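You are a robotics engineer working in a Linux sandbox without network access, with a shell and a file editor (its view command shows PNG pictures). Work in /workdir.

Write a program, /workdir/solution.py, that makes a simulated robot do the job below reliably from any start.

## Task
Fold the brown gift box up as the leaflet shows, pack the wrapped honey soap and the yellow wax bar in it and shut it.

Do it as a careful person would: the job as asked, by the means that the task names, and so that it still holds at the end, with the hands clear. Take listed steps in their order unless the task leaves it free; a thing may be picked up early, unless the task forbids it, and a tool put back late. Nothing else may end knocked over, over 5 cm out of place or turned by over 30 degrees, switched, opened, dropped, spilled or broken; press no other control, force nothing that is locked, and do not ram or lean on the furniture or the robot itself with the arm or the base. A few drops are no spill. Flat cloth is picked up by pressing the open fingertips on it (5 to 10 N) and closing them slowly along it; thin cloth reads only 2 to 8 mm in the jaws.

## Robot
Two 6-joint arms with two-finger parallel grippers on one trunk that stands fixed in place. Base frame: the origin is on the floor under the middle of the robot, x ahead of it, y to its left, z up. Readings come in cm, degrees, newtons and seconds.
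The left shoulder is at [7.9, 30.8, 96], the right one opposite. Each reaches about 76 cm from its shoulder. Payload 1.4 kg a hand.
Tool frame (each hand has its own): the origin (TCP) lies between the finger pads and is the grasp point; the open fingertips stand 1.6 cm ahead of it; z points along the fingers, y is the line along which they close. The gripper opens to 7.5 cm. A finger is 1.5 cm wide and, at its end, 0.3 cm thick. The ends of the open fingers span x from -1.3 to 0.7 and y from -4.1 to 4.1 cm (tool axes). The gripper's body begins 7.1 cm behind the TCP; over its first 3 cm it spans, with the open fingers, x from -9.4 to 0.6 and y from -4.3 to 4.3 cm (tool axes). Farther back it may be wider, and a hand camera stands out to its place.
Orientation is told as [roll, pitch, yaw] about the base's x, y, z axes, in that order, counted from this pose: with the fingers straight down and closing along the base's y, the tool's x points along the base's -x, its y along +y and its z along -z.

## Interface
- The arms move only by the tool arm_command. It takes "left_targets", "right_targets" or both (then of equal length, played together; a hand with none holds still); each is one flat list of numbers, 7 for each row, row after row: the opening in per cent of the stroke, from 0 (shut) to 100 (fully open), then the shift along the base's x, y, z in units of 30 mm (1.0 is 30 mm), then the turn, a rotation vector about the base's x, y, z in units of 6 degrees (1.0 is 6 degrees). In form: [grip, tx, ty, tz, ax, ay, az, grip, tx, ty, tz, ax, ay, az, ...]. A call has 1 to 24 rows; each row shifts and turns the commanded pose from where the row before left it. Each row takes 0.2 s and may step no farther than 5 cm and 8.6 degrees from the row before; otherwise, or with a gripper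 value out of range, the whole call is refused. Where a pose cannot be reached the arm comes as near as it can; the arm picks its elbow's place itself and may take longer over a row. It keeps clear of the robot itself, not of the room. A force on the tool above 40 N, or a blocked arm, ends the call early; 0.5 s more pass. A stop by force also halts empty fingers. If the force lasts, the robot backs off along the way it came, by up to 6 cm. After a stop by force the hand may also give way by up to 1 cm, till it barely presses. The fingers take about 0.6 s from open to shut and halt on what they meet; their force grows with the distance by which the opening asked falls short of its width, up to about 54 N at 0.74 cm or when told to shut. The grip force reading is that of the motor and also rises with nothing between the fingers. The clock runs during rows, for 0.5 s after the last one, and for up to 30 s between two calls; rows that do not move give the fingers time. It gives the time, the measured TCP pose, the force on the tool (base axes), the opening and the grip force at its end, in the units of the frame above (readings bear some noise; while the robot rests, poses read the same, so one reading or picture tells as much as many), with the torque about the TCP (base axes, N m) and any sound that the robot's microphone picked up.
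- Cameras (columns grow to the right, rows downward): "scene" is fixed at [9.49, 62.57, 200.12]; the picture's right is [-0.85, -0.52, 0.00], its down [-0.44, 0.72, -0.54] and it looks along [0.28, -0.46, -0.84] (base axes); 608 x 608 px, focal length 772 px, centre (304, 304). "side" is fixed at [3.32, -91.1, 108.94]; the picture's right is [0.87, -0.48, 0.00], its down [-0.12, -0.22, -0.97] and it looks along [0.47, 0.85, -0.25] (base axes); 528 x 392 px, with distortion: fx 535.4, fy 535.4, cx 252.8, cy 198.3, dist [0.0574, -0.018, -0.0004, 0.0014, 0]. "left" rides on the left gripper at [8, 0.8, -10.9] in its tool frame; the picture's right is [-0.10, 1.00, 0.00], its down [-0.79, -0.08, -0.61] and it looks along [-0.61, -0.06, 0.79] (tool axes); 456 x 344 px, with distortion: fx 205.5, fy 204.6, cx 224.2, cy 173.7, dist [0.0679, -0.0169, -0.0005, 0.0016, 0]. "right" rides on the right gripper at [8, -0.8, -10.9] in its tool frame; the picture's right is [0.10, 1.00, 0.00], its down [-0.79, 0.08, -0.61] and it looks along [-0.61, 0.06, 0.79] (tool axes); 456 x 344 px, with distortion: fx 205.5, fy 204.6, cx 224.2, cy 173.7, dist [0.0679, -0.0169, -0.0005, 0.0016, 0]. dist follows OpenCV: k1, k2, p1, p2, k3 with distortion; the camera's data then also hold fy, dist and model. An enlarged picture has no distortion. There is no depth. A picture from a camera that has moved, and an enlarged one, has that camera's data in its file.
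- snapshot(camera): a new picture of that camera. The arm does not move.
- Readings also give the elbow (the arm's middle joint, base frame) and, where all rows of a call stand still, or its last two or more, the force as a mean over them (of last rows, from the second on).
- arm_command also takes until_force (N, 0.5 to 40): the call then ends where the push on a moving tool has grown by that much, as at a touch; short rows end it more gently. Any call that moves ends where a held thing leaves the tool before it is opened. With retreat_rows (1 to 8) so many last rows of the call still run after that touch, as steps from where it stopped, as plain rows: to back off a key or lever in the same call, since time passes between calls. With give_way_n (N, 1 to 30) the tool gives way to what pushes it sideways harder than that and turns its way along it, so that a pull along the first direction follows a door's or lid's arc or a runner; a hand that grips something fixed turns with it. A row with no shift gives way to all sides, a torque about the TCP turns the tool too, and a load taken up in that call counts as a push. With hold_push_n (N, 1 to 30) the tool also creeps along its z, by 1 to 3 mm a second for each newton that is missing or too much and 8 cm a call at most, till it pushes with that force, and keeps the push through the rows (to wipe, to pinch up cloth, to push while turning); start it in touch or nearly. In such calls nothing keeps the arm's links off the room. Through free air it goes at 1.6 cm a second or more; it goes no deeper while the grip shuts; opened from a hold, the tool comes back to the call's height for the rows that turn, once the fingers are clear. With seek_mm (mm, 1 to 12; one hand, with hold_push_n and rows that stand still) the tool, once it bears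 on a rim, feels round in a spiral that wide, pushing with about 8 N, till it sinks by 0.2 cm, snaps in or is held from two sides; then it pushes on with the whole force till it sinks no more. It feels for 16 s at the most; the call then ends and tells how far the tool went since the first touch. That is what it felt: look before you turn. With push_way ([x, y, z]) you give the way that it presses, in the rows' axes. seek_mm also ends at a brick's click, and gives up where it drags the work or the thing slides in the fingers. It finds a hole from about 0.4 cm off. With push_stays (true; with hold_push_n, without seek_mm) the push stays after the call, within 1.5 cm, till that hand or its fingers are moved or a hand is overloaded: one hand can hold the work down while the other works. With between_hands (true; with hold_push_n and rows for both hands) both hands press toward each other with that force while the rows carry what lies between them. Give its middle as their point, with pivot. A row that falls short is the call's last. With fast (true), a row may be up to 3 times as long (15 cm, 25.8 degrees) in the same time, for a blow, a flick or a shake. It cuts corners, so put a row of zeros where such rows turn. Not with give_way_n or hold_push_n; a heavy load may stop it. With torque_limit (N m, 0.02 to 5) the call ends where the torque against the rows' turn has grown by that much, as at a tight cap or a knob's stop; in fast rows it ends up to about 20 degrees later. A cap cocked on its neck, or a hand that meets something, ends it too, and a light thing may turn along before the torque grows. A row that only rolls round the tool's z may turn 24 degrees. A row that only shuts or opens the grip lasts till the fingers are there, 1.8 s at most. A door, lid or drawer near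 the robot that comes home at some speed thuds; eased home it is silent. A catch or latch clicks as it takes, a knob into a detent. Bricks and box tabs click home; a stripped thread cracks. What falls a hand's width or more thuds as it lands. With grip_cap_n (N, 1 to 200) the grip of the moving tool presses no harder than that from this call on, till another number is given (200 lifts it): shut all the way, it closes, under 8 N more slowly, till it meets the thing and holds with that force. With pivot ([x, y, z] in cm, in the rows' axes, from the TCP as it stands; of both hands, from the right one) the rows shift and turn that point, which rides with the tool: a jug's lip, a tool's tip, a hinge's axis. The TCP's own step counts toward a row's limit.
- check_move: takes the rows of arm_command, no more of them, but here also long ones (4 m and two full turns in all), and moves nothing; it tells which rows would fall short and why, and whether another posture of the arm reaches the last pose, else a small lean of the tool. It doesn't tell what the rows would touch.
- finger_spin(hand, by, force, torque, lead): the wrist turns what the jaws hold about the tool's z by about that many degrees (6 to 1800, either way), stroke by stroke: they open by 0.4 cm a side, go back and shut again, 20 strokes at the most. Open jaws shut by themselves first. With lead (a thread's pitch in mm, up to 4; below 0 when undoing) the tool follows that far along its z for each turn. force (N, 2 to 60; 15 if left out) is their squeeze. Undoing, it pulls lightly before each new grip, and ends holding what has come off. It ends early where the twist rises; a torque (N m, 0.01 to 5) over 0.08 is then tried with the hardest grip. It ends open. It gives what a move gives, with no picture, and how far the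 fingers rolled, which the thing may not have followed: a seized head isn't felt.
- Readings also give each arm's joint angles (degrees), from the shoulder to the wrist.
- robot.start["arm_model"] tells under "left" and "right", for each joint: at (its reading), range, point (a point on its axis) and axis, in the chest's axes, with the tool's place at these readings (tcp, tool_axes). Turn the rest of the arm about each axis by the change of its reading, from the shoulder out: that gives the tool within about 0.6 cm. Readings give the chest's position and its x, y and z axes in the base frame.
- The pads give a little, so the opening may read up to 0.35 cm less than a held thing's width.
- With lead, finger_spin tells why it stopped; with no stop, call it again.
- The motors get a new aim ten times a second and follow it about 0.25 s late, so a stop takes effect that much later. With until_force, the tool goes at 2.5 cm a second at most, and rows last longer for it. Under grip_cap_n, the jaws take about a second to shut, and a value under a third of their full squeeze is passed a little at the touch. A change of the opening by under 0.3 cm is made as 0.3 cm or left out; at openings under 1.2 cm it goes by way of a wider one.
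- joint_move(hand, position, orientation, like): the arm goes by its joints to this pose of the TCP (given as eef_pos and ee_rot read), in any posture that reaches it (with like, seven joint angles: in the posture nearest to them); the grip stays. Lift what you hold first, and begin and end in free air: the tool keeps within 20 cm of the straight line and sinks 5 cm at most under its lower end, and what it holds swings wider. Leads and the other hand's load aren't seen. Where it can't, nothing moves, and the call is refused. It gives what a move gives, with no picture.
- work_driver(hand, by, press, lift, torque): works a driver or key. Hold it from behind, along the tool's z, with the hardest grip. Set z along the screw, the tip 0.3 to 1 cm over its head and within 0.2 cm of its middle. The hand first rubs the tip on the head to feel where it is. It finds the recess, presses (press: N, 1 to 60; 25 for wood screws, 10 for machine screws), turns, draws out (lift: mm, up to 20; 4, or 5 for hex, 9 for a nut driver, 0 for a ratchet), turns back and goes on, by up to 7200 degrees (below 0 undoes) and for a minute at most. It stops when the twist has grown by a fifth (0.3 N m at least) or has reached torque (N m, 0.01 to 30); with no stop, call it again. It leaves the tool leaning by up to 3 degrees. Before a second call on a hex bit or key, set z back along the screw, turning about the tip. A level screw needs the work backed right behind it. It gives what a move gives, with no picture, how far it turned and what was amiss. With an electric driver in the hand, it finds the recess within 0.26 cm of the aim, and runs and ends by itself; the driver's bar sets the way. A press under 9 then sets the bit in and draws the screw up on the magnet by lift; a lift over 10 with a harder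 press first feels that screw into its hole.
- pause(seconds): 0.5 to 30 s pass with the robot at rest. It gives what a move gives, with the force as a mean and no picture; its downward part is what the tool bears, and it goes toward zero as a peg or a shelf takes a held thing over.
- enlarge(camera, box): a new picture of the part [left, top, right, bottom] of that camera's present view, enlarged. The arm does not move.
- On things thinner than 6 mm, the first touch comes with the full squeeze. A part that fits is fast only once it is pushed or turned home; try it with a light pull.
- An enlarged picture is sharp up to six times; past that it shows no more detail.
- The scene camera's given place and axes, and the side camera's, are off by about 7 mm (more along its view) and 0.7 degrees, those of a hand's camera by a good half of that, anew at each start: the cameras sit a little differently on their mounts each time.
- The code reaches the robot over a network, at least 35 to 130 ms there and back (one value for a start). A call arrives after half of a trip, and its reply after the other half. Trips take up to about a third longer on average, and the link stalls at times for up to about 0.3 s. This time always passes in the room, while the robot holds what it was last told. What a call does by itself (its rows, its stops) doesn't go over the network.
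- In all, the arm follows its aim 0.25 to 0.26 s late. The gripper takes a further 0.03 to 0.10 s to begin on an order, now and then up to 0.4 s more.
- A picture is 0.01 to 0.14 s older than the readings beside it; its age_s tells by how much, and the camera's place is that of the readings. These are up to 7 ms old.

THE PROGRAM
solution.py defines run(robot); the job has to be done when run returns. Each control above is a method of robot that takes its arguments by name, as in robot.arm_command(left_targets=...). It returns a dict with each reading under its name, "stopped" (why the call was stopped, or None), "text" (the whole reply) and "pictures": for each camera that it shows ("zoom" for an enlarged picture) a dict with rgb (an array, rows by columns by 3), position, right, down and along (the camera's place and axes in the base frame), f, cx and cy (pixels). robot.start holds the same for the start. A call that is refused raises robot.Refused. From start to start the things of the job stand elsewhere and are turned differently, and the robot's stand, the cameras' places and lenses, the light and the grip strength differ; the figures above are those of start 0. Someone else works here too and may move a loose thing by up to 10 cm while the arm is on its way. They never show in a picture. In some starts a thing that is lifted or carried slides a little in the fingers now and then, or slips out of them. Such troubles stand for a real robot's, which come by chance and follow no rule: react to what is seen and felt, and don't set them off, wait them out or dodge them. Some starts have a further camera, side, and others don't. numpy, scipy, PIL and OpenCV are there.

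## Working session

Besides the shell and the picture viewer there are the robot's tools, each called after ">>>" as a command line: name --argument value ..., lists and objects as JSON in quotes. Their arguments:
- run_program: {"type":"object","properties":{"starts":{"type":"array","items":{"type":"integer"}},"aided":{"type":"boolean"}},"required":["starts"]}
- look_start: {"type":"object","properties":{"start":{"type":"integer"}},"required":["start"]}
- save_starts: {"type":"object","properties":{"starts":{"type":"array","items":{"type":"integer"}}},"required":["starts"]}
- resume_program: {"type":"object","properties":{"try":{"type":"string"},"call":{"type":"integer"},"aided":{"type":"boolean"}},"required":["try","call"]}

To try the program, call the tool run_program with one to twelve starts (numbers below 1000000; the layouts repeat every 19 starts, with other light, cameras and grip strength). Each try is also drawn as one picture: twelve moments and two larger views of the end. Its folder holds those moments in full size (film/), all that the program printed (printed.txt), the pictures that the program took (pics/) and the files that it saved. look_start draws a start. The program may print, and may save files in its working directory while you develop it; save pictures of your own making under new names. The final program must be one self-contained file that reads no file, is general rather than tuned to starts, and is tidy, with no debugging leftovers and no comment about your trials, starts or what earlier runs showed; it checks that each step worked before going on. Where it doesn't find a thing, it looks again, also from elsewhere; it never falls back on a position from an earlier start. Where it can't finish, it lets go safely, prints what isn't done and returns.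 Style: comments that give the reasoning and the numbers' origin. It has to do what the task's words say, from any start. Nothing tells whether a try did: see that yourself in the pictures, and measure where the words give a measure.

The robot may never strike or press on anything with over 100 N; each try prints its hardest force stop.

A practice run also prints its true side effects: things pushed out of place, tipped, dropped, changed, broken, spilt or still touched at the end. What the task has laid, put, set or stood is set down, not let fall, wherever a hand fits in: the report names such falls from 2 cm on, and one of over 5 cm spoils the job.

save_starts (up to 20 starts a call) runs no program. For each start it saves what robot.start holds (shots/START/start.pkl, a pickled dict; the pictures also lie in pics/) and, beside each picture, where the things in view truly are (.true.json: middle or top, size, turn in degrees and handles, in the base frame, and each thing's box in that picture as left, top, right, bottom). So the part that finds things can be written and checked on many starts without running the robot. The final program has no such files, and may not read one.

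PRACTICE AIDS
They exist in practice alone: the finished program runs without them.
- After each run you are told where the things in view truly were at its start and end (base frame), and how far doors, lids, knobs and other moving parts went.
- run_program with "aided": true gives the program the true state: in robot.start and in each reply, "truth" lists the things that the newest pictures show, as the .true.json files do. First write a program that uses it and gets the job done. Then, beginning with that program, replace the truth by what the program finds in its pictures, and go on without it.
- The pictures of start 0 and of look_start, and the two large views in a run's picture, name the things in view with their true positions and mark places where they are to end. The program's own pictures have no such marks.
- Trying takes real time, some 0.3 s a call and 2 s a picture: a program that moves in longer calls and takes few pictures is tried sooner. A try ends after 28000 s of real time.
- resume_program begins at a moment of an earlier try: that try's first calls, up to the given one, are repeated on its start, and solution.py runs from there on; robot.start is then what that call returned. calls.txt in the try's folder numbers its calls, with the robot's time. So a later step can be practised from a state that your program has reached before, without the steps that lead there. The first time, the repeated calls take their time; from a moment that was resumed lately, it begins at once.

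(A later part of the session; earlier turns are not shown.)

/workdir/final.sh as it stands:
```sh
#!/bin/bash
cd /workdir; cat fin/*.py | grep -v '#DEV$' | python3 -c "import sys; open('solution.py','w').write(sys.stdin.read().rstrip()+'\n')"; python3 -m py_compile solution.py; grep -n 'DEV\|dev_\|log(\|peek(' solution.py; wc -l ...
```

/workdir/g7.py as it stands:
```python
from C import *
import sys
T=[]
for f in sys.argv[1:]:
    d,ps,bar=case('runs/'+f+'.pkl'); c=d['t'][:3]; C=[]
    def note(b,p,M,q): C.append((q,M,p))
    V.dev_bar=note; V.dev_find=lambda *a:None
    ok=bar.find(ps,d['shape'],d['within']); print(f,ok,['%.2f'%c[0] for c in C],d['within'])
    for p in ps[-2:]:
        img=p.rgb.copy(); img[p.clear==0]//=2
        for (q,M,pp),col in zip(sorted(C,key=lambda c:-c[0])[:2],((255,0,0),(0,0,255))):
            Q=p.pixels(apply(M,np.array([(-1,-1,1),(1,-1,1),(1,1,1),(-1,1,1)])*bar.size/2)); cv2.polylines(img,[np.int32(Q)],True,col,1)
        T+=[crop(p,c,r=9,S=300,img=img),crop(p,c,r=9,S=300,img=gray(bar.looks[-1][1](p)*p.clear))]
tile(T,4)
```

```bash
cd /workdir; for d in runs/135_start{389,417,443,444,450}; do echo == $d; grep -B4 -A2 "GONE" $d/log.txt | cut -c1-100; done
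```

```text
== runs/135_start389
bar39 c74 soap l q1.00 at 39.9 39.1 1.0 -1 (err -0.1 0.5 0.0 -1)
bar41 c79 wax  r q0.95 at 29.2 -21.9 0.8 -19 (err 0.5 -0.1 0.0 0)
bar43 c82 wax  r q0.67 at 27.6 -24.6 0.8 -20 (err 2.3 1.3 -0.1 -5)
bar44 c82 wax  r q0.85 at 26.6 -24.9 0.8 -16 (err 1.3 1.0 -0.1 -1)
GONE wax bar 2.50
bar46 c85 wax  r q0.00 at 32.0 -22.2 0.8 -20 (err 6.7 3.8 0.0 -5)
bar47 c85 wax  r q0.73 at 19.9 -23.4 0.8 142 (err -5.4 2.6 0.0 -23)
== runs/135_start417
bar31 c55 soap l q0.93 at 27.4 36.0 1.0 5 (err -0.0 -0.0 -0.0 -0)
bar33 c59 soap l q0.08 at 31.0 39.9 1.0 7 (err -2.4 -1.3 0.0 3)
bar34 c59 soap l q0.51 at 32.9 41.4 1.0 16 (err -0.5 0.1 0.0 12)
bar35 c59 soap l q0.00 at 29.9 30.1 1.0 -20 (err -3.5 -11.1 0.0 -24)
GONE soap 2.50
bar37 c62 soap l q0.09 at 30.9 40.1 1.0 8 (err -2.5 -1.1 0.0 4)
bar38 c62 soap l q0.96 at 33.9 41.4 1.0 5 (err 0.5 0.1 0.0 1)
== runs/135_start443
STEP pack the soap and the wax bar 1
bar113 c520 wax  r q1.00 at 40.1 -38.9 0.8 -179 (err 0.1 -0.4 0.0 0)
bar115 c524 wax  r q-0.10 at 42.8 -38.6 0.8 179 (err 7.1 -5.2 0.0 1)
bar116 c524 wax  r q0.98 at 35.1 -34.0 0.8 0 (err -0.6 -0.6 0.0 2)
GONE wax bar 2.50
bar118 c527 wax  r q0.64 at 36.1 -35.2 0.8 -169 (err 0.4 -1.8 0.0 13)
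bar119 c527 wax  r q1.00 at 35.9 -33.9 0.8 -0 (err 0.1 -0.5 0.0 2)
== runs/135_start444
bar124 c511 wax  r q0.00 at 43.2 -38.7 0.8 -179 (err 4.9 5.6 0.0 0)
bar125 c511 wax  r q-0.03 at 46.9 -42.9 0.8 177 (err 8.6 1.4 0.0 -4)
bar126 c511 wax  r q0.00 at 42.9 -33.1 0.8 25 (err 4.6 11.2 0.0 24)
bar127 c511 wax  r q0.07 at 42.9 -44.8 0.8 -1 (err 4.6 -0.5 0.0 -2)
GONE wax bar 2.50
bar129 c514 wax  r q0.00 at 44.0 -38.8 0.8 178 (err 5.7 5.5 0.0 -3)
bar130 c514 wax  r q0.66 at 38.0 -44.5 0.8 -2 (err -0.2 -0.2 0.0 -3)
== runs/135_start450
bar29 c51 wax  srl q1.00 at 33.8 -29.0 0.8 78 (err -0.9 -0.5 0.0 0)
places 33.0 0.0 175.00 38.0 0.0
bar31 c55 wax  r q1.00 at 33.9 -28.9 0.8 78 (err -0.7 -0.4 0.0 0)
bar33 c59 wax  r q0.81 at 33.6 -32.9 0.8 74 (err -0.0 1.7 0.0 3)
GONE wax bar 2.50
bar35 c62 wax  r q0.73 at 33.7 -32.9 0.8 75 (err 0.1 1.7 0.0 4)
bar37 c65 wax  r q1.00 at 32.9 -35.0 0.8 71 (err -0.7 -0.4 0.0 -0)
--
bar106 c447 soap l q0.00 at 60.5 36.9 1.0 124 (err -1.0 0.6 0.0 -1)
bar107 c447 soap l q0.00 at 60.4 37.1 1.0 127 (err -1.1 0.8 0.0 2)
bar108 c447 soap l q0.00 at 60.5 37.0 1.0 127 (err -1.0 0.7 0.0 2)
bar109 c447 soap l q0.00 at 60.6 37.0 1.0 122 (err -0.9 0.7 0.0 -3)
GONE soap 0
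bar111 c450 soap l q0.98 at 60.6 36.5 1.0 125 (err -0.9 0.2 0.0 -0)
bar113 c453 soap l q0.98 at 60.6 36.5 1.0 125 (err -0.9 0.2 0.0 -0)
```

```bash
cd /workdir; grep -A12 "GONE" runs/135_start389/log.txt | cut -c1-100; python3 g7.py 135_start389/find042 135_start389/find045
```

```text
GONE wax bar 2.50
bar46 c85 wax  r q0.00 at 32.0 -22.2 0.8 -20 (err 6.7 3.8 0.0 -5)
bar47 c85 wax  r q0.73 at 19.9 -23.4 0.8 142 (err -5.4 2.6 0.0 -23)
bar48 c85 wax  r q0.82 at 25.6 -26.1 0.8 -17 (err 0.3 -0.1 0.0 -2)
bar50 c89 wax  r q0.76 at 25.7 -26.4 0.8 -20 (err 0.4 -0.4 0.0 -5)
bar52 c93 wax  r q0.96 at 25.7 -26.2 0.8 -15 (err 0.4 -0.2 0.0 0)
bar54 c96 wax  r q0.94 at 25.8 -26.1 0.8 -19 (err 0.5 -0.1 0.0 -4)
bar56 c109 wax  r q0.81 at 39.8 -39.0 0.8 1 (err 0.2 -0.3 0.0 -2)
fit57 c114 lrs q0.96/722 box 36.5 0.4 -52 (err 0.4 0.1 1)
stroke 47.2 14.4 35.3 17.1 36.8 -13.6 42.3 -11.9 to 34.2 -0.4 -18.50
fit58 c122 lrs q0.94/436 box 35.1 0.7 -22 (err 0.3 0.2 1)
stroke 48.3 22.3 34.8 25.3 42.4 -11.3 45.0 -7.3 to 33.0 0.0 5.00
fit59 c130 lrs q0.95/373 box 33.2 1.1 2 (err 0.3 0.1 0)
135_start389/find042 True ['0.67', '0.85'] 3
135_start389/find045 True ['0.00', '0.73', '0.82'] 15
```

View /workdir/pics/sheet.png

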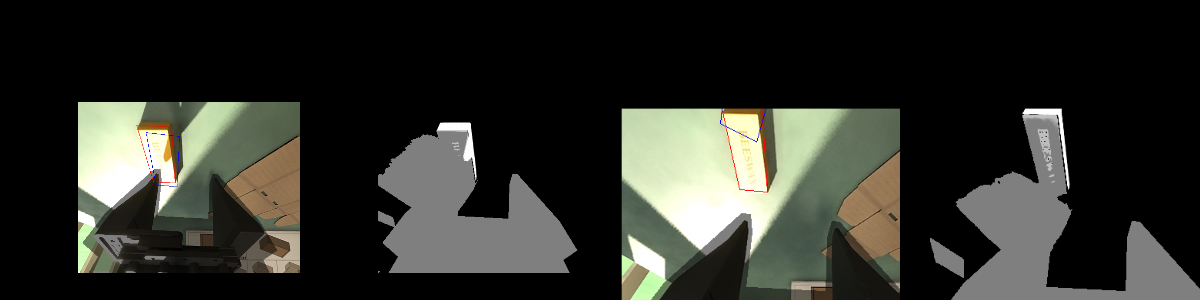

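```bash
cd /workdir; ./final.sh; md5sum solution.py; wc solution.py; awk 'length>112' solution.py | wc -l; grep -n "DEV\|truth\|pickle\|open(" solution.py; cp solution.py old/solution_136.py; python3 -m pyflakes solution.py 2>&1 | head
```

```text
606:        logs = np.log(blurred + 6)
707:                self.sample(self.light, outline.point) > np.log(68))
978:            dark = window < np.log(np.exp([np.percentile(window, 5), np.median(window[:5])]).mean())
2523 solution.py
41f3eb2cdea1e5f063488b8fd6eec634  solution.py
  2523  15523 121693 solution.py
0
python3.13: No module named pyflakes
```

>>> run_program --starts '[1010,1011,1012,1013,1014,1015,1016,1017,1018,1019]'

```text
start 1010: the program ran to its end; ended at 1112 s after 638 calls; force stops 0; side effects: none; picture: runs/136_start1010/film.png
truly, at the start (base frame, cm): brown gift box middle [45.7, -14.7, 74.1], turned -32.0 degrees; wrapped honey soap middle [59.3, 33.1, 75.0], turned 125.0 degrees; brown gift box inside top [45.9, -14.3, 74.3], turned -32.0 degrees; yellow wax bar middle [59.4, -39.1, 74.8], turned 84.0 degrees; brown gift box right front ear middle [50.9, -27.8, 74.1], turned to -0.0 degrees (shut 90.0, open 0.0); brown gift box front wall middle [41.2, -21.9, 74.1], turned to 0.0 degrees (shut 90.0, open 0.0)
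truly, at the end (base frame, cm): brown gift box middle [36.9, 1.0, 74.1], turned -90.0 degrees; wrapped honey soap middle [37.8, 3.6, 75.3], turned -179.0 degrees; brown gift box inside top [37.3, 1.0, 74.3], turned -90.0 degrees; brown gift box left wall top middle [36.9, 10.0, 80.5], turned to 82.1 degrees (shut 90.0, open 0.0); brown gift box right wall top middle [36.9, -8.0, 80.5], turned to 81.2 degrees (shut 90.0, open 0.0); brown gift box left outer wall middle [36.9, 10.4, 77.3], turned to 89.6 degrees (shut 90.0, open 0.0); brown gift box left front ear middle [33.9, 10.0, 77.2], turned to 89.5 degrees (shut 90.0, open 0.0); brown gift box left inner wall middle [36.9, 9.7, 77.4], turned to 97.2 degrees (shut 90.0, open 0.0); brown gift box left back ear middle [39.9, 10.0, 77.1], turned to 89.5 degrees (shut 90.0, open 0.0); brown gift box left lid wing middle [37.1, 8.8, 77.9], turned to 101.3 degrees (shut 90.0, open 0.0); brown gift box right outer wall middle [36.9, -8.3, 77.3], turned to 89.6 degrees (shut 90.0, open 0.0); brown gift box right inner wall middle [36.9, -7.6, 77.5], turned to 98.1 degrees (shut 90.0, open 0.0); brown gift box right back ear middle [39.9, -8.0, 77.1], turned to 89.5 degrees (shut 90.0, open 0.0); brown gift box right lid wing middle [37.0, -6.7, 78.0], turned to 103.0 degrees (shut 90.0, open 0.0); brown gift box lid middle [37.0, 1.0, 80.2], turned to 91.5 degrees (shut 90.0, open 0.0); brown gift box front wall middle [31.5, 1.0, 77.3], turned to 89.3 degrees (shut 90.0, open 0.0)
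truly, parts that move: brown gift box right front ear turns from 90 (shut) to 0 (open) degrees: -0 at the start, -9.8 to 148.2 on the way, 89.5 at the end; brown gift box front wall turns from 90 (shut) to 0 (open) degrees: 0 at the start, 0 to 139.7 on the way, 89.3 at the end; brown gift box left lid wing turns from 90 (shut) to 0 (open) degrees: 0 at the start, 0 to 169.7 on the way, 101.3 at the end; brown gift box left back ear turns from 90 (shut) to 0 (open) degrees: 0 at the start, -24.6 to 139.5 on the way, 89.5 at the end; brown gift box tuck flap turns from 90 (shut) to 0 (open) degrees: -0 at the start, -0 to 115.2 on the way, 88.1 at the end; brown gift box left front ear turns from 90 (shut) to 0 (open) degrees: -0 at the start, -9.8 to 146.9 on the way, 89.5 at the end; brown gift box right outer wall turns from 90 (shut) to 0 (open) degrees: -0 at the start, -0 to 90.4 on the way, 89.6 at the end; brown gift box right wall top turns from 90 (shut) to 0 (open) degrees: 0 at the start, -0.2 to 99.1 on the way, 81.2 at the end
The box is folded, packed and shut.

start 1011: the program ran to its end; ended at 1088 s after 659 calls; force stops 0; side effects: none; picture: runs/136_start1011/film.png
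truly, at the start (base frame, cm): brown gift box middle [31.4, -1.7, 74.1], turned -27.0 degrees; wrapped honey soap middle [25.0, 23.5, 75.0], turned 52.0 degrees; brown gift box inside top [31.6, -1.3, 74.3], turned -27.0 degrees; yellow wax bar middle [23.0, -34.6, 74.8], turned 115.0 degrees; brown gift box right front ear middle [37.8, -14.3, 74.1], turned to -0.0 degrees (shut 90.0, open 0.0); brown gift box front wall middle [27.6, -9.3, 74.1], turned to 0.0 degrees (shut 90.0, open 0.0); brown gift box right outer wall middle [42.6, -7.3, 74.1], turned to -0.0 degrees (shut 90.0, open 0.0); brown gift box right wall top middle [45.7, -8.8, 74.1], turned to 0.0 degrees (shut 90.0, open 0.0); brown gift box right inner wall middle [48.8, -10.3, 74.1], turned to 0.0 degrees (shut 90.0, open 0.0); brown gift box left back ear middle [25.0, 10.9, 74.1], turned to 0.0 degrees (shut 90.0, open 0.0); brown gift box left outer wall middle [20.2, 3.9, 74.1], turned to -0.0 degrees (shut 90.0, open 0.0); brown gift box left wall top middle [17.1, 5.5, 74.1], turned to -0.0 degrees (shut 90.0, open 0.0); brown gift box left lid wing middle [29.6, 18.2, 74.1], turned to 0.0 degrees (shut 90.0, open 0.0); brown gift box back wall middle [35.2, 6.0, 74.1], turned to -0.0 degrees (shut 90.0, open 0.0); brown gift box right back ear middle [45.3, 0.8, 74.1], turned to 0.0 degrees (shut 90.0, open 0.0); brown gift box left inner wall middle [14.0, 7.0, 74.1], turned to 0.0 degrees (shut 90.0, open 0.0)
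truly, at the end (base frame, cm): brown gift box middle [35.8, 0.2, 74.1], turned -89.0 degrees; wrapped honey soap middle [36.5, 3.0, 75.3], turned 2.0 degrees; brown gift box inside top [36.2, 0.2, 74.3], turned -89.0 degrees; yellow wax bar middle [36.5, -3.5, 75.1], turned -179.0 degrees; brown gift box left wall top middle [35.6, 9.2, 80.5], turned to 82.0 degrees (shut 90.0, open 0.0); brown gift box right wall top middle [36.0, -8.9, 80.5], turned to 82.0 degrees (shut 90.0, open 0.0); brown gift box left outer wall middle [35.6, 9.5, 77.3], turned to 89.6 degrees (shut 90.0, open 0.0); brown gift box left front ear middle [32.6, 9.1, 77.2], turned to 89.5 degrees (shut 90.0, open 0.0); brown gift box left inner wall middle [35.7, 8.8, 77.4], turned to 97.3 degrees (shut 90.0, open 0.0); brown gift box right outer wall middle [36.0, -9.2, 77.3], turned to 89.6 degrees (shut 90.0, open 0.0); brown gift box left back ear middle [38.6, 9.2, 77.1], turned to 89.5 degrees (shut 90.0, open 0.0); brown gift box right front ear middle [32.9, -8.9, 77.2], turned to 89.5 degrees (shut 90.0, open 0.0); brown gift box left lid wing middle [35.8, 8.0, 77.9], turned to 99.7 degrees (shut 90.0, open 0.0); brown gift box right inner wall middle [36.0, -8.5, 77.4], turned to 97.2 degrees (shut 90.0, open 0.0); brown gift box right back ear middle [39.0, -8.8, 77.1], turned to 89.5 degrees (shut 90.0, open 0.0); brown gift box right lid wing middle [36.1, -7.6, 78.0], turned to 102.0 degrees (shut 90.0, open 0.0)
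truly, parts that move: brown gift box right front ear turns from 90 (shut) to 0 (open) degrees: -0 at the start, -9.1 to 148.1 on the way, 89.5 at the end; brown gift box front wall turns from 90 (shut) to 0 (open) degrees: 0 at the start, 0 to 139.3 on the way, 89.3 at the end; brown gift box right outer wall turns from 90 (shut) to 0 (open) degrees: -0 at the start, -0 to 90.4 on the way, 89.6 at the end; brown gift box right wall top turns from 90 (shut) to 0 (open) degrees: 0 at the start, -0.2 to 98.6 on the way, 82 at the end; brown gift box right inner wall turns from 90 (shut) to 0 (open) degrees: 0 at the start, -0.1 to 111 on the way, 97.2 at the end; brown gift box left back ear turns from 90 (shut) to 0 (open) degrees: 0 at the start, -24.2 to 139.9 on the way, 89.5 at the end; brown gift box left outer wall turns from 90 (shut) to 0 (open) degrees: -0 at the start, -0 to 90.4 on the way, 89.6 at the end; brown gift box left wall top turns from 90 (shut) to 0 (open) degrees: -0 at the start, -0.2 to 99.3 on the way, 82 at the end
The box is folded, packed and shut.

start 1012: the program ran to its end; ended at 1130 s after 682 calls; force stops 1, the hardest at 40 N; side effects: none; picture: runs/136_start1012/film.png
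truly, at the start (base frame, cm): brown gift box middle [55.5, 0.4, 74.1], turned 64.0 degrees; wrapped honey soap middle [54.9, 22.2, 75.0], turned 21.0 degrees; brown gift box inside top [55.1, 0.5, 74.3], turned 64.0 degrees; yellow wax bar middle [42.7, -31.6, 74.8], turned 129.0 degrees; brown gift box left lid wing middle [35.6, -1.7, 74.1], turned to 0.0 degrees (shut 90.0, open 0.0); brown gift box left back ear middle [42.9, -6.2, 74.1], turned to 0.0 degrees (shut 90.0, open 0.0); brown gift box left inner wall middle [47.0, -17.1, 74.1], turned to 0.0 degrees (shut 90.0, open 0.0); brown gift box left wall top middle [48.5, -14.0, 74.1], turned to 0.0 degrees (shut 90.0, open 0.0); brown gift box left outer wall middle [50.0, -10.9, 74.1], turned to -0.0 degrees (shut 90.0, open 0.0); brown gift box lid middle [40.2, 7.8, 74.1], turned to -0.0 degrees (shut 90.0, open 0.0); brown gift box back wall middle [47.8, 4.1, 74.1], turned to -0.0 degrees (shut 90.0, open 0.0); brown gift box tuck flap middle [33.0, 11.3, 74.1], turned to -0.0 degrees (shut 90.0, open 0.0); brown gift box left front ear middle [58.1, -13.5, 74.1], turned to -0.0 degrees (shut 90.0, open 0.0); brown gift box right lid wing middle [44.8, 17.2, 74.1], turned to 0.0 degrees (shut 90.0, open 0.0); brown gift box front wall middle [63.1, -3.3, 74.1], turned to 0.0 degrees (shut 90.0, open 0.0); brown gift box right back ear middle [52.9, 14.3, 74.1], turned to 0.0 degrees (shut 90.0, open 0.0)
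truly, at the end (base frame, cm): brown gift box middle [36.8, 1.1, 74.1], turned -89.0 degrees; wrapped honey soap middle [37.3, 4.0, 75.3], turned 1.0 degrees; brown gift box inside top [37.2, 1.1, 74.3], turned -89.0 degrees; yellow wax bar middle [37.6, -2.4, 75.1], turned -179.0 degrees; brown gift box left wall top middle [36.6, 10.1, 80.5], turned to 82.4 degrees (shut 90.0, open 0.0); brown gift box right wall top middle [37.0, -7.9, 80.5], turned to 81.9 degrees (shut 90.0, open 0.0); brown gift box left outer wall middle [36.6, 10.5, 77.3], turned to 89.6 degrees (shut 90.0, open 0.0); brown gift box left front ear middle [33.5, 10.0, 77.2], turned to 89.5 degrees (shut 90.0, open 0.0); brown gift box left inner wall middle [36.6, 9.8, 77.4], turned to 96.9 degrees (shut 90.0, open 0.0); brown gift box left back ear middle [39.5, 10.2, 77.1], turned to 89.5 degrees (shut 90.0, open 0.0); brown gift box right outer wall middle [37.0, -8.2, 77.3], turned to 89.6 degrees (shut 90.0, open 0.0); brown gift box left lid wing middle [36.7, 8.9, 77.9], turned to 100.6 degrees (shut 90.0, open 0.0); brown gift box right front ear middle [34.0, -8.0, 77.2], turned to 89.5 degrees (shut 90.0, open 0.0); brown gift box right inner wall middle [37.0, -7.5, 77.4], turned to 97.4 degrees (shut 90.0, open 0.0); brown gift box right back ear middle [40.0, -7.8, 77.1], turned to 89.5 degrees (shut 90.0, open 0.0); brown gift box right lid wing middle [37.1, -6.6, 77.9], turned to 100.9 degrees (shut 90.0, open 0.0)
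truly, parts that move: brown gift box left lid wing turns from 90 (shut) to 0 (open) degrees: 0 at the start, 0 to 168.2 on the way, 100.6 at the end; brown gift box left back ear turns from 90 (shut) to 0 (open) degrees: 0 at the start, -22.8 to 141.5 on the way, 89.5 at the end; brown gift box left inner wall turns from 90 (shut) to 0 (open) degrees: 0 at the start, 0 to 112.1 on the way, 96.9 at the end; brown gift box left wall top turns from 90 (shut) to 0 (open) degrees: 0 at the start, 0 to 99.1 on the way, 82.4 at the end; brown gift box left outer wall turns from 90 (shut) to 0 (open) degrees: -0 at the start, -0.4 to 90.4 on the way, 89.6 at the end; brown gift box lid turns from 90 (shut) to 0 (open) degrees: -0 at the start, -4.7 to 91.3 on the way, 91.3 at the end; brown gift box back wall turns from 90 (shut) to 0 (open) degrees: -0 at the start, -0.2 to 144.7 on the way, 91.2 at the end; brown gift box tuck flap turns from 90 (shut) to 0 (open) degrees: -0 at the start, -0 to 115.3 on the way, 88.2 at the end
Trying to lock the left side: the move was stopped: stopped in row 1 (right hand): the force on the tool passed its limit at 40 N (the readings are from after the stop); the commanded pose is now the measured one.
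The box is folded, packed and shut.

start 1013: the program ran to its end; ended at 1155 s after 698 calls; force stops 0; side effects: none; picture: runs/136_start1013/film.png
truly, at the start (base frame, cm): brown gift box middle [39.5, 9.1, 74.1], turned -88.0 degrees; wrapped honey soap middle [51.4, 29.1, 75.0], turned -164.0 degrees; brown gift box inside top [39.9, 9.1, 74.3], turned -88.0 degrees; yellow wax bar middle [60.0, -10.8, 74.8], turned -43.0 degrees; brown gift box left inner wall middle [38.9, 28.5, 74.1], turned to 0.0 degrees (shut 90.0, open 0.0); brown gift box left wall top middle [39.0, 25.1, 74.1], turned to 0.0 degrees (shut 90.0, open 0.0); brown gift box left front ear middle [30.7, 20.2, 74.1], turned to -0.0 degrees (shut 90.0, open 0.0); brown gift box left outer wall middle [39.1, 21.6, 74.1], turned to -0.0 degrees (shut 90.0, open 0.0); brown gift box left back ear middle [47.5, 20.7, 74.1], turned to 0.0 degrees (shut 90.0, open 0.0); brown gift box front wall middle [30.9, 8.8, 74.1], turned to 0.0 degrees (shut 90.0, open 0.0); brown gift box back wall middle [48.0, 9.4, 74.1], turned to -0.0 degrees (shut 90.0, open 0.0); brown gift box left lid wing middle [56.1, 20.1, 74.1], turned to 0.0 degrees (shut 90.0, open 0.0); brown gift box lid middle [56.4, 9.6, 74.1], turned to -0.0 degrees (shut 90.0, open 0.0); brown gift box right front ear middle [31.4, -2.5, 74.1], turned to -0.0 degrees (shut 90.0, open 0.0); brown gift box right outer wall middle [39.8, -3.4, 74.1], turned to -0.0 degrees (shut 90.0, open 0.0); brown gift box right back ear middle [48.2, -2.0, 74.1], turned to 0.0 degrees (shut 90.0, open 0.0)
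truly, at the end (base frame, cm): brown gift box middle [36.7, 0.8, 74.1], turned -90.0 degrees; wrapped honey soap middle [37.5, 3.4, 75.3], turned 179.0 degrees; brown gift box inside top [37.1, 0.8, 74.3], turned -90.0 degrees; yellow wax bar middle [37.4, -2.5, 75.1], turned 2.0 degrees; brown gift box left wall top middle [36.7, 9.8, 80.5], turned to 82.3 degrees (shut 90.0, open 0.0); brown gift box right wall top middle [36.7, -8.2, 80.5], turned to 82.8 degrees (shut 90.0, open 0.0); brown gift box left outer wall middle [36.7, 10.2, 77.3], turned to 89.6 degrees (shut 90.0, open 0.0); brown gift box left front ear middle [33.7, 9.8, 77.2], turned to 89.5 degrees (shut 90.0, open 0.0); brown gift box left inner wall middle [36.7, 9.5, 77.4], turned to 97.0 degrees (shut 90.0, open 0.0); brown gift box left back ear middle [39.7, 9.8, 77.1], turned to 89.5 degrees (shut 90.0, open 0.0); brown gift box left lid wing middle [36.8, 8.6, 77.9], turned to 100.1 degrees (shut 90.0, open 0.0); brown gift box right outer wall middle [36.7, -8.5, 77.3], turned to 89.6 degrees (shut 90.0, open 0.0); brown gift box right front ear middle [33.6, -8.2, 77.2], turned to 89.5 degrees (shut 90.0, open 0.0); brown gift box right inner wall middle [36.7, -7.8, 77.4], turned to 96.5 degrees (shut 90.0, open 0.0); brown gift box right back ear middle [39.7, -8.2, 77.1], turned to 89.5 degrees (shut 90.0, open 0.0); brown gift box right lid wing middle [36.8, -7.0, 77.9], turned to 99.7 degrees (shut 90.0, open 0.0)
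truly, parts that move: brown gift box left inner wall turns from 90 (shut) to 0 (open) degrees: 0 at the start, -0.3 to 111.3 on the way, 97 at the end; brown gift box left wall top turns from 90 (shut) to 0 (open) degrees: 0 at the start, -0.4 to 99 on the way, 82.3 at the end; brown gift box left front ear turns from 90 (shut) to 0 (open) degrees: -0 at the start, -7.9 to 149 on the way, 89.5 at the end; brown gift box left outer wall turns from 90 (shut) to 0 (open) degrees: -0 at the start, -0.1 to 90.4 on the way, 89.6 at the end; brown gift box left back ear turns from 90 (shut) to 0 (open) degrees: 0 at the start, -24.1 to 140.6 on the way, 89.5 at the end; brown gift box front wall turns from 90 (shut) to 0 (open) degrees: 0 at the start, 0 to 138.8 on the way, 89.2 at the end; brown gift box back wall turns from 90 (shut) to 0 (open) degrees: -0 at the start, -0.1 to 145.1 on the way, 91.1 at the end; brown gift box left lid wing turns from 90 (shut) to 0 (open) degrees: 0 at the start, 0 to 167.1 on the way, 100.1 at the end
The box is folded, packed and shut.

start 1014: the program ran to its end; ended at 1136 s after 656 calls; force stops 0; side effects: none; picture: runs/136_start1014/film.png
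truly, at the start (base frame, cm): brown gift box middle [45.3, 1.1, 74.1], turned -137.0 degrees; wrapped honey soap middle [45.3, 24.6, 75.0], turned 4.0 degrees; brown gift box inside top [45.6, 0.8, 74.3], turned -137.0 degrees; yellow wax bar middle [41.9, -31.4, 74.8], turned 127.0 degrees; brown gift box right inner wall middle [31.2, -12.2, 74.1], turned to 0.0 degrees (shut 90.0, open 0.0); brown gift box right wall top middle [33.7, -9.9, 74.1], turned to 0.0 degrees (shut 90.0, open 0.0); brown gift box right back ear middle [42.8, -12.8, 74.1], turned to 0.0 degrees (shut 90.0, open 0.0); brown gift box front wall middle [39.5, 7.3, 74.1], turned to 0.0 degrees (shut 90.0, open 0.0); brown gift box right outer wall middle [36.2, -7.5, 74.1], turned to -0.0 degrees (shut 90.0, open 0.0); brown gift box right front ear middle [31.3, -0.6, 74.1], turned to -0.0 degrees (shut 90.0, open 0.0); brown gift box right lid wing middle [49.3, -18.4, 74.1], turned to 0.0 degrees (shut 90.0, open 0.0); brown gift box left front ear middle [47.8, 15.0, 74.1], turned to -0.0 degrees (shut 90.0, open 0.0); brown gift box back wall middle [51.2, -5.1, 74.1], turned to -0.0 degrees (shut 90.0, open 0.0); brown gift box lid middle [56.9, -11.2, 74.1], turned to -0.0 degrees (shut 90.0, open 0.0); brown gift box left outer wall middle [54.4, 9.7, 74.1], turned to -0.0 degrees (shut 90.0, open 0.0); brown gift box left wall top middle [56.9, 12.1, 74.1], turned to 0.0 degrees (shut 90.0, open 0.0)
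truly, at the end (base frame, cm): brown gift box middle [36.4, 0.6, 74.1], turned -90.0 degrees; wrapped honey soap middle [37.1, 3.4, 75.3], turned 0.0 degrees; brown gift box inside top [36.8, 0.6, 74.3], turned -90.0 degrees; yellow wax bar middle [37.1, -2.7, 75.1], turned 180.0 degrees; brown gift box left wall top middle [36.5, 9.6, 80.5], turned to 82.9 degrees (shut 90.0, open 0.0); brown gift box right wall top middle [36.4, -8.4, 80.5], turned to 81.4 degrees (shut 90.0, open 0.0); brown gift box left outer wall middle [36.5, 9.9, 77.3], turned to 89.6 degrees (shut 90.0, open 0.0); brown gift box left front ear middle [33.4, 9.6, 77.2], turned to 89.5 degrees (shut 90.0, open 0.0); brown gift box left inner wall middle [36.5, 9.2, 77.4], turned to 96.4 degrees (shut 90.0, open 0.0); brown gift box right outer wall middle [36.4, -8.8, 77.3], turned to 89.6 degrees (shut 90.0, open 0.0); brown gift box left back ear middle [39.4, 9.6, 77.1], turned to 89.5 degrees (shut 90.0, open 0.0); brown gift box right front ear middle [33.3, -8.4, 77.2], turned to 89.5 degrees (shut 90.0, open 0.0); brown gift box right inner wall middle [36.4, -8.1, 77.5], turned to 97.8 degrees (shut 90.0, open 0.0); brown gift box left lid wing middle [36.6, 8.2, 78.0], turned to 103.1 degrees (shut 90.0, open 0.0); brown gift box right back ear middle [39.3, -8.5, 77.1], turned to 89.5 degrees (shut 90.0, open 0.0); brown gift box right lid wing middle [36.5, -7.2, 77.9], turned to 100.7 degrees (shut 90.0, open 0.0)
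truly, parts that move: brown gift box right inner wall turns from 90 (shut) to 0 (open) degrees: 0 at the start, 0 to 112.5 on the way, 97.8 at the end; brown gift box right wall top turns from 90 (shut) to 0 (open) degrees: 0 at the start, -0.1 to 98.6 on the way, 81.4 at the end; brown gift box right back ear turns from 90 (shut) to 0 (open) degrees: 0 at the start, -22.2 to 140.2 on the way, 89.5 at the end; brown gift box front wall turns from 90 (shut) to 0 (open) degrees: 0 at the start, 0 to 138.2 on the way, 89.2 at the end; brown gift box right outer wall turns from 90 (shut) to 0 (open) degrees: -0 at the start, -0.6 to 90.4 on the way, 89.6 at the end; brown gift box right front ear turns from 90 (shut) to 0 (open) degrees: -0 at the start, -6.8 to 150.6 on the way, 89.5 at the end; brown gift box right lid wing turns from 90 (shut) to 0 (open) degrees: 0 at the start, 0 to 168.2 on the way, 100.7 at the end; brown gift box left front ear turns from 90 (shut) to 0 (open) degrees: -0 at the start, -6.8 to 147.3 on the way, 89.5 at the end
The box is folded, packed and shut.

start 1015: the program ran to its end; ended at 1075 s after 625 calls; force stops 0; side effects: none; picture: runs/136_start1015/film.png
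truly, at the start (base frame, cm): brown gift box middle [35.2, 5.3, 74.1], turned 145.0 degrees; wrapped honey soap middle [23.9, 24.6, 75.0], turned 136.0 degrees; brown gift box inside top [35.0, 5.0, 74.3], turned 145.0 degrees; yellow wax bar middle [34.9, -36.4, 74.8], turned 172.0 degrees; brown gift box left lid wing middle [34.3, -14.6, 74.1], turned to 0.0 degrees (shut 90.0, open 0.0); brown gift box front wall middle [40.0, 12.3, 74.1], turned to 0.0 degrees (shut 90.0, open 0.0); brown gift box right front ear middle [30.6, 18.7, 74.1], turned to -0.0 degrees (shut 90.0, open 0.0); brown gift box lid middle [25.6, -8.6, 74.1], turned to -0.0 degrees (shut 90.0, open 0.0); brown gift box tuck flap middle [21.1, -15.3, 74.1], turned to -0.0 degrees (shut 90.0, open 0.0); brown gift box left back ear middle [39.8, -8.1, 74.1], turned to 0.0 degrees (shut 90.0, open 0.0); brown gift box back wall middle [30.4, -1.7, 74.1], turned to -0.0 degrees (shut 90.0, open 0.0); brown gift box right outer wall middle [24.9, 12.4, 74.1], turned to -0.0 degrees (shut 90.0, open 0.0); brown gift box right wall top middle [22.0, 14.4, 74.1], turned to -0.0 degrees (shut 90.0, open 0.0); brown gift box right inner wall middle [19.2, 16.3, 74.1], turned to 0.0 degrees (shut 90.0, open 0.0); brown gift box left front ear middle [49.4, 5.8, 74.1], turned to -0.0 degrees (shut 90.0, open 0.0); brown gift box right lid wing middle [16.9, -2.7, 74.1], turned to 0.0 degrees (shut 90.0, open 0.0)
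truly, at the end (base frame, cm): brown gift box middle [38.3, 0.4, 74.1], turned -88.0 degrees; wrapped honey soap middle [39.1, 3.3, 75.3], turned -179.0 degrees; brown gift box inside top [38.7, 0.4, 74.3], turned -88.0 degrees; brown gift box left wall top middle [38.1, 9.4, 80.5], turned to 83.0 degrees (shut 90.0, open 0.0); brown gift box right wall top middle [38.6, -8.6, 80.5], turned to 81.9 degrees (shut 90.0, open 0.0); brown gift box left outer wall middle [38.1, 9.7, 77.3], turned to 89.6 degrees (shut 90.0, open 0.0); brown gift box right outer wall middle [38.6, -9.0, 77.3], turned to 89.6 degrees (shut 90.0, open 0.0); brown gift box left front ear middle [35.0, 9.3, 77.2], turned to 89.5 degrees (shut 90.0, open 0.0); brown gift box right front ear middle [35.5, -8.7, 77.2], turned to 89.5 degrees (shut 90.0, open 0.0); brown gift box left inner wall middle [38.1, 9.0, 77.4], turned to 96.3 degrees (shut 90.0, open 0.0); brown gift box right inner wall middle [38.6, -8.3, 77.4], turned to 97.4 degrees (shut 90.0, open 0.0); brown gift box left back ear middle [41.0, 9.5, 77.1], turned to 89.5 degrees (shut 90.0, open 0.0); brown gift box left lid wing middle [38.2, 8.1, 78.0], turned to 102.3 degrees (shut 90.0, open 0.0); brown gift box right back ear middle [41.6, -8.6, 77.1], turned to 89.5 degrees (shut 90.0, open 0.0); brown gift box right lid wing middle [38.7, -7.3, 78.0], turned to 103.1 degrees (shut 90.0, open 0.0); brown gift box lid middle [38.4, 0.4, 80.2], turned to 91.4 degrees (shut 90.0, open 0.0)
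truly, parts that move: brown gift box left lid wing turns from 90 (shut) to 0 (open) degrees: 0 at the start, 0 to 170.7 on the way, 102.3 at the end; brown gift box front wall turns from 90 (shut) to 0 (open) degrees: 0 at the start, 0 to 138.1 on the way, 89.2 at the end; brown gift box right front ear turns from 90 (shut) to 0 (open) degrees: -0 at the start, -6.6 to 147.6 on the way, 89.5 at the end; brown gift box lid turns from 90 (shut) to 0 (open) degrees: -0 at the start, -5 to 91.4 on the way, 91.4 at the end; brown gift box tuck flap turns from 90 (shut) to 0 (open) degrees: -0 at the start, -0 to 115.2 on the way, 88.2 at the end; brown gift box left back ear turns from 90 (shut) to 0 (open) degrees: 0 at the start, -23.6 to 141 on the way, 89.5 at the end; brown gift box back wall turns from 90 (shut) to 0 (open) degrees: -0 at the start, -0.1 to 144.9 on the way, 91.1 at the end; brown gift box right outer wall turns from 90 (shut) to 0 (open) degrees: -0 at the start, -0 to 90.4 on the way, 89.6 at the end
The box is folded, packed and shut.

start 1016: the program ran to its end; ended at 1108 s after 652 calls; force stops 0; side effects: none; picture: runs/136_start1016/film.png
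truly, at the start (base frame, cm): brown gift box middle [36.1, 0.3, 74.1], turned -53.0 degrees; wrapped honey soap middle [36.4, 22.3, 75.0], turned 19.0 degrees; brown gift box inside top [36.4, 0.6, 74.3], turned -53.0 degrees; yellow wax bar middle [28.7, -21.8, 74.8], turned -19.0 degrees; brown gift box right front ear middle [36.2, -13.8, 74.1], turned to -0.0 degrees (shut 90.0, open 0.0); brown gift box right outer wall middle [43.6, -9.7, 74.1], turned to -0.0 degrees (shut 90.0, open 0.0); brown gift box right wall top middle [45.7, -12.4, 74.1], turned to 0.0 degrees (shut 90.0, open 0.0); brown gift box right inner wall middle [47.8, -15.2, 74.1], turned to 0.0 degrees (shut 90.0, open 0.0); brown gift box front wall middle [29.3, -4.8, 74.1], turned to 0.0 degrees (shut 90.0, open 0.0); brown gift box right back ear middle [49.7, -3.7, 74.1], turned to 0.0 degrees (shut 90.0, open 0.0); brown gift box back wall middle [42.9, 5.5, 74.1], turned to -0.0 degrees (shut 90.0, open 0.0); brown gift box left front ear middle [22.5, 4.4, 74.1], turned to -0.0 degrees (shut 90.0, open 0.0); brown gift box left outer wall middle [28.6, 10.3, 74.1], turned to -0.0 degrees (shut 90.0, open 0.0); brown gift box right lid wing middle [56.0, 2.1, 74.1], turned to 0.0 degrees (shut 90.0, open 0.0); leaflet middle [70.7, -11.3, 87.3], turned -104.0 degrees; brown gift box lid middle [49.6, 10.5, 74.1], turned to -0.0 degrees (shut 90.0, open 0.0)
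truly, at the end (base frame, cm): brown gift box middle [37.6, 1.2, 74.1], turned -89.0 degrees; wrapped honey soap middle [38.5, 3.8, 75.3], turned 2.0 degrees; brown gift box inside top [38.0, 1.2, 74.3], turned -89.0 degrees; yellow wax bar middle [38.5, -2.4, 75.1], turned 1.0 degrees; brown gift box left wall top middle [37.4, 10.2, 80.5], turned to 83.0 degrees (shut 90.0, open 0.0); brown gift box left outer wall middle [37.4, 10.5, 77.3], turned to 89.6 degrees (shut 90.0, open 0.0); brown gift box left front ear middle [34.4, 10.1, 77.2], turned to 89.5 degrees (shut 90.0, open 0.0); brown gift box right wall top middle [37.7, -7.8, 80.5], turned to 82.4 degrees (shut 90.0, open 0.0); brown gift box left inner wall middle [37.5, 9.8, 77.4], turned to 96.3 degrees (shut 90.0, open 0.0); brown gift box left back ear middle [40.4, 10.2, 77.1], turned to 89.5 degrees (shut 90.0, open 0.0); brown gift box left lid wing middle [37.6, 9.0, 77.9], turned to 100.4 degrees (shut 90.0, open 0.0); brown gift box right outer wall middle [37.7, -8.2, 77.3], turned to 89.6 degrees (shut 90.0, open 0.0); brown gift box right front ear middle [34.6, -7.9, 77.2], turned to 89.5 degrees (shut 90.0, open 0.0); brown gift box right inner wall middle [37.7, -7.5, 77.4], turned to 96.9 degrees (shut 90.0, open 0.0); brown gift box right back ear middle [40.6, -7.8, 77.1], turned to 89.5 degrees (shut 90.0, open 0.0); brown gift box right lid wing middle [37.8, -6.5, 78.0], turned to 103.1 degrees (shut 90.0, open 0.0)
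truly, parts that move: brown gift box right front ear turns from 90 (shut) to 0 (open) degrees: -0 at the start, -8.4 to 146.5 on the way, 89.5 at the end; brown gift box right outer wall turns from 90 (shut) to 0 (open) degrees: -0 at the start, -0 to 90.4 on the way, 89.6 at the end; brown gift box right wall top turns from 90 (shut) to 0 (open) degrees: 0 at the start, 0 to 98.9 on the way, 82.4 at the end; brown gift box right inner wall turns from 90 (shut) to 0 (open) degrees: 0 at the start, 0 to 112.2 on the way, 96.9 at the end; brown gift box front wall turns from 90 (shut) to 0 (open) degrees: 0 at the start, 0 to 139 on the way, 89.3 at the end; brown gift box right back ear turns from 90 (shut) to 0 (open) degrees: 0 at the start, -25.2 to 143.6 on the way, 89.5 at the end; brown gift box back wall turns from 90 (shut) to 0 (open) degrees: -0 at the start, -0.1 to 145.5 on the way, 91.1 at the end; brown gift box left front ear turns from 90 (shut) to 0 (open) degrees: -0 at the start, -8.4 to 146.4 on the way, 89.5 at the end
The box is folded, packed and shut.

start 1017: the program ran to its end; ended at 1070 s after 624 calls; force stops 0; side effects: none; picture: runs/136_start1017/film.png
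truly, at the start (base frame, cm): brown gift box middle [39.4, -8.2, 74.1], turned -35.0 degrees; wrapped honey soap middle [35.3, 37.8, 75.0], turned 149.0 degrees; brown gift box inside top [39.6, -7.8, 74.3], turned -35.0 degrees; yellow wax bar middle [39.8, -30.2, 74.8], turned 74.0 degrees; brown gift box front wall middle [34.5, -15.1, 74.1], turned to 0.0 degrees (shut 90.0, open 0.0); brown gift box left front ear middle [25.3, -8.5, 74.1], turned to -0.0 degrees (shut 90.0, open 0.0); brown gift box left outer wall middle [29.2, -1.0, 74.1], turned to -0.0 degrees (shut 90.0, open 0.0); brown gift box right front ear middle [43.9, -21.6, 74.1], turned to -0.0 degrees (shut 90.0, open 0.0); brown gift box left wall top middle [26.3, 1.0, 74.1], turned to 0.0 degrees (shut 90.0, open 0.0); brown gift box left back ear middle [34.9, 5.3, 74.1], turned to 0.0 degrees (shut 90.0, open 0.0); brown gift box left lid wing middle [40.5, 11.8, 74.1], turned to 0.0 degrees (shut 90.0, open 0.0); brown gift box left inner wall middle [23.5, 3.0, 74.1], turned to 0.0 degrees (shut 90.0, open 0.0); brown gift box back wall middle [44.3, -1.1, 74.1], turned to -0.0 degrees (shut 90.0, open 0.0); brown gift box right outer wall middle [49.7, -15.3, 74.1], turned to -0.0 degrees (shut 90.0, open 0.0); brown gift box right wall top middle [52.5, -17.3, 74.1], turned to 0.0 degrees (shut 90.0, open 0.0); brown gift box right back ear middle [53.6, -7.8, 74.1], turned to 0.0 degrees (shut 90.0, open 0.0)
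truly, at the end (base frame, cm): brown gift box middle [37.8, 0.8, 74.1], turned -90.0 degrees; wrapped honey soap middle [38.7, 3.5, 75.3], turned 179.0 degrees; brown gift box inside top [38.2, 0.8, 74.3], turned -90.0 degrees; yellow wax bar middle [38.5, -2.6, 75.1], turned 1.0 degrees; brown gift box left wall top middle [37.8, 9.8, 80.5], turned to 81.6 degrees (shut 90.0, open 0.0); brown gift box right wall top middle [37.8, -8.2, 80.5], turned to 81.8 degrees (shut 90.0, open 0.0); brown gift box left outer wall middle [37.8, 10.1, 77.3], turned to 89.6 degrees (shut 90.0, open 0.0); brown gift box left front ear middle [34.8, 9.8, 77.2], turned to 89.5 degrees (shut 90.0, open 0.0); brown gift box left inner wall middle [37.8, 9.4, 77.5], turned to 97.6 degrees (shut 90.0, open 0.0); brown gift box left back ear middle [40.8, 9.8, 77.1], turned to 89.5 degrees (shut 90.0, open 0.0); brown gift box right outer wall middle [37.8, -8.6, 77.3], turned to 89.6 degrees (shut 90.0, open 0.0); brown gift box left lid wing middle [38.0, 8.5, 78.0], turned to 102.9 degrees (shut 90.0, open 0.0); brown gift box right front ear middle [34.8, -8.2, 77.2], turned to 89.5 degrees (shut 90.0, open 0.0); brown gift box right inner wall middle [37.8, -7.8, 77.5], turned to 97.4 degrees (shut 90.0, open 0.0); brown gift box right back ear middle [40.8, -8.2, 77.1], turned to 89.5 degrees (shut 90.0, open 0.0); brown gift box right lid wing middle [38.0, -6.9, 78.0], turned to 102.7 degrees (shut 90.0, open 0.0)
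truly, parts that move: brown gift box front wall turns from 90 (shut) to 0 (open) degrees: 0 at the start, 0 to 139.5 on the way, 89.3 at the end; brown gift box left front ear turns from 90 (shut) to 0 (open) degrees: -0 at the start, -9.5 to 148.2 on the way, 89.5 at the end; brown gift box left outer wall turns from 90 (shut) to 0 (open) degrees: -0 at the start, -0 to 90.4 on the way, 89.6 at the end; brown gift box right front ear turns from 90 (shut) to 0 (open) degrees: -0 at the start, -9.5 to 150.3 on the way, 89.5 at the end; brown gift box left wall top turns from 90 (shut) to 0 (open) degrees: 0 at the start, -0.1 to 99.4 on the way, 81.6 at the end; brown gift box left back ear turns from 90 (shut) to 0 (open) degrees: 0 at the start, -21.9 to 139.8 on the way, 89.5 at the end; brown gift box left lid wing turns from 90 (shut) to 0 (open) degrees: 0 at the start, 0 to 172 on the way, 102.9 at the end; brown gift box left inner wall turns from 90 (shut) to 0 (open) degrees: 0 at the start, 0 to 111.5 on the way, 97.6 at the end
The box is folded, packed and shut.

start 1018: the program ran to its end; ended at 1077 s after 644 calls; force stops 0; side effects: none; picture: runs/136_start1018/film.png
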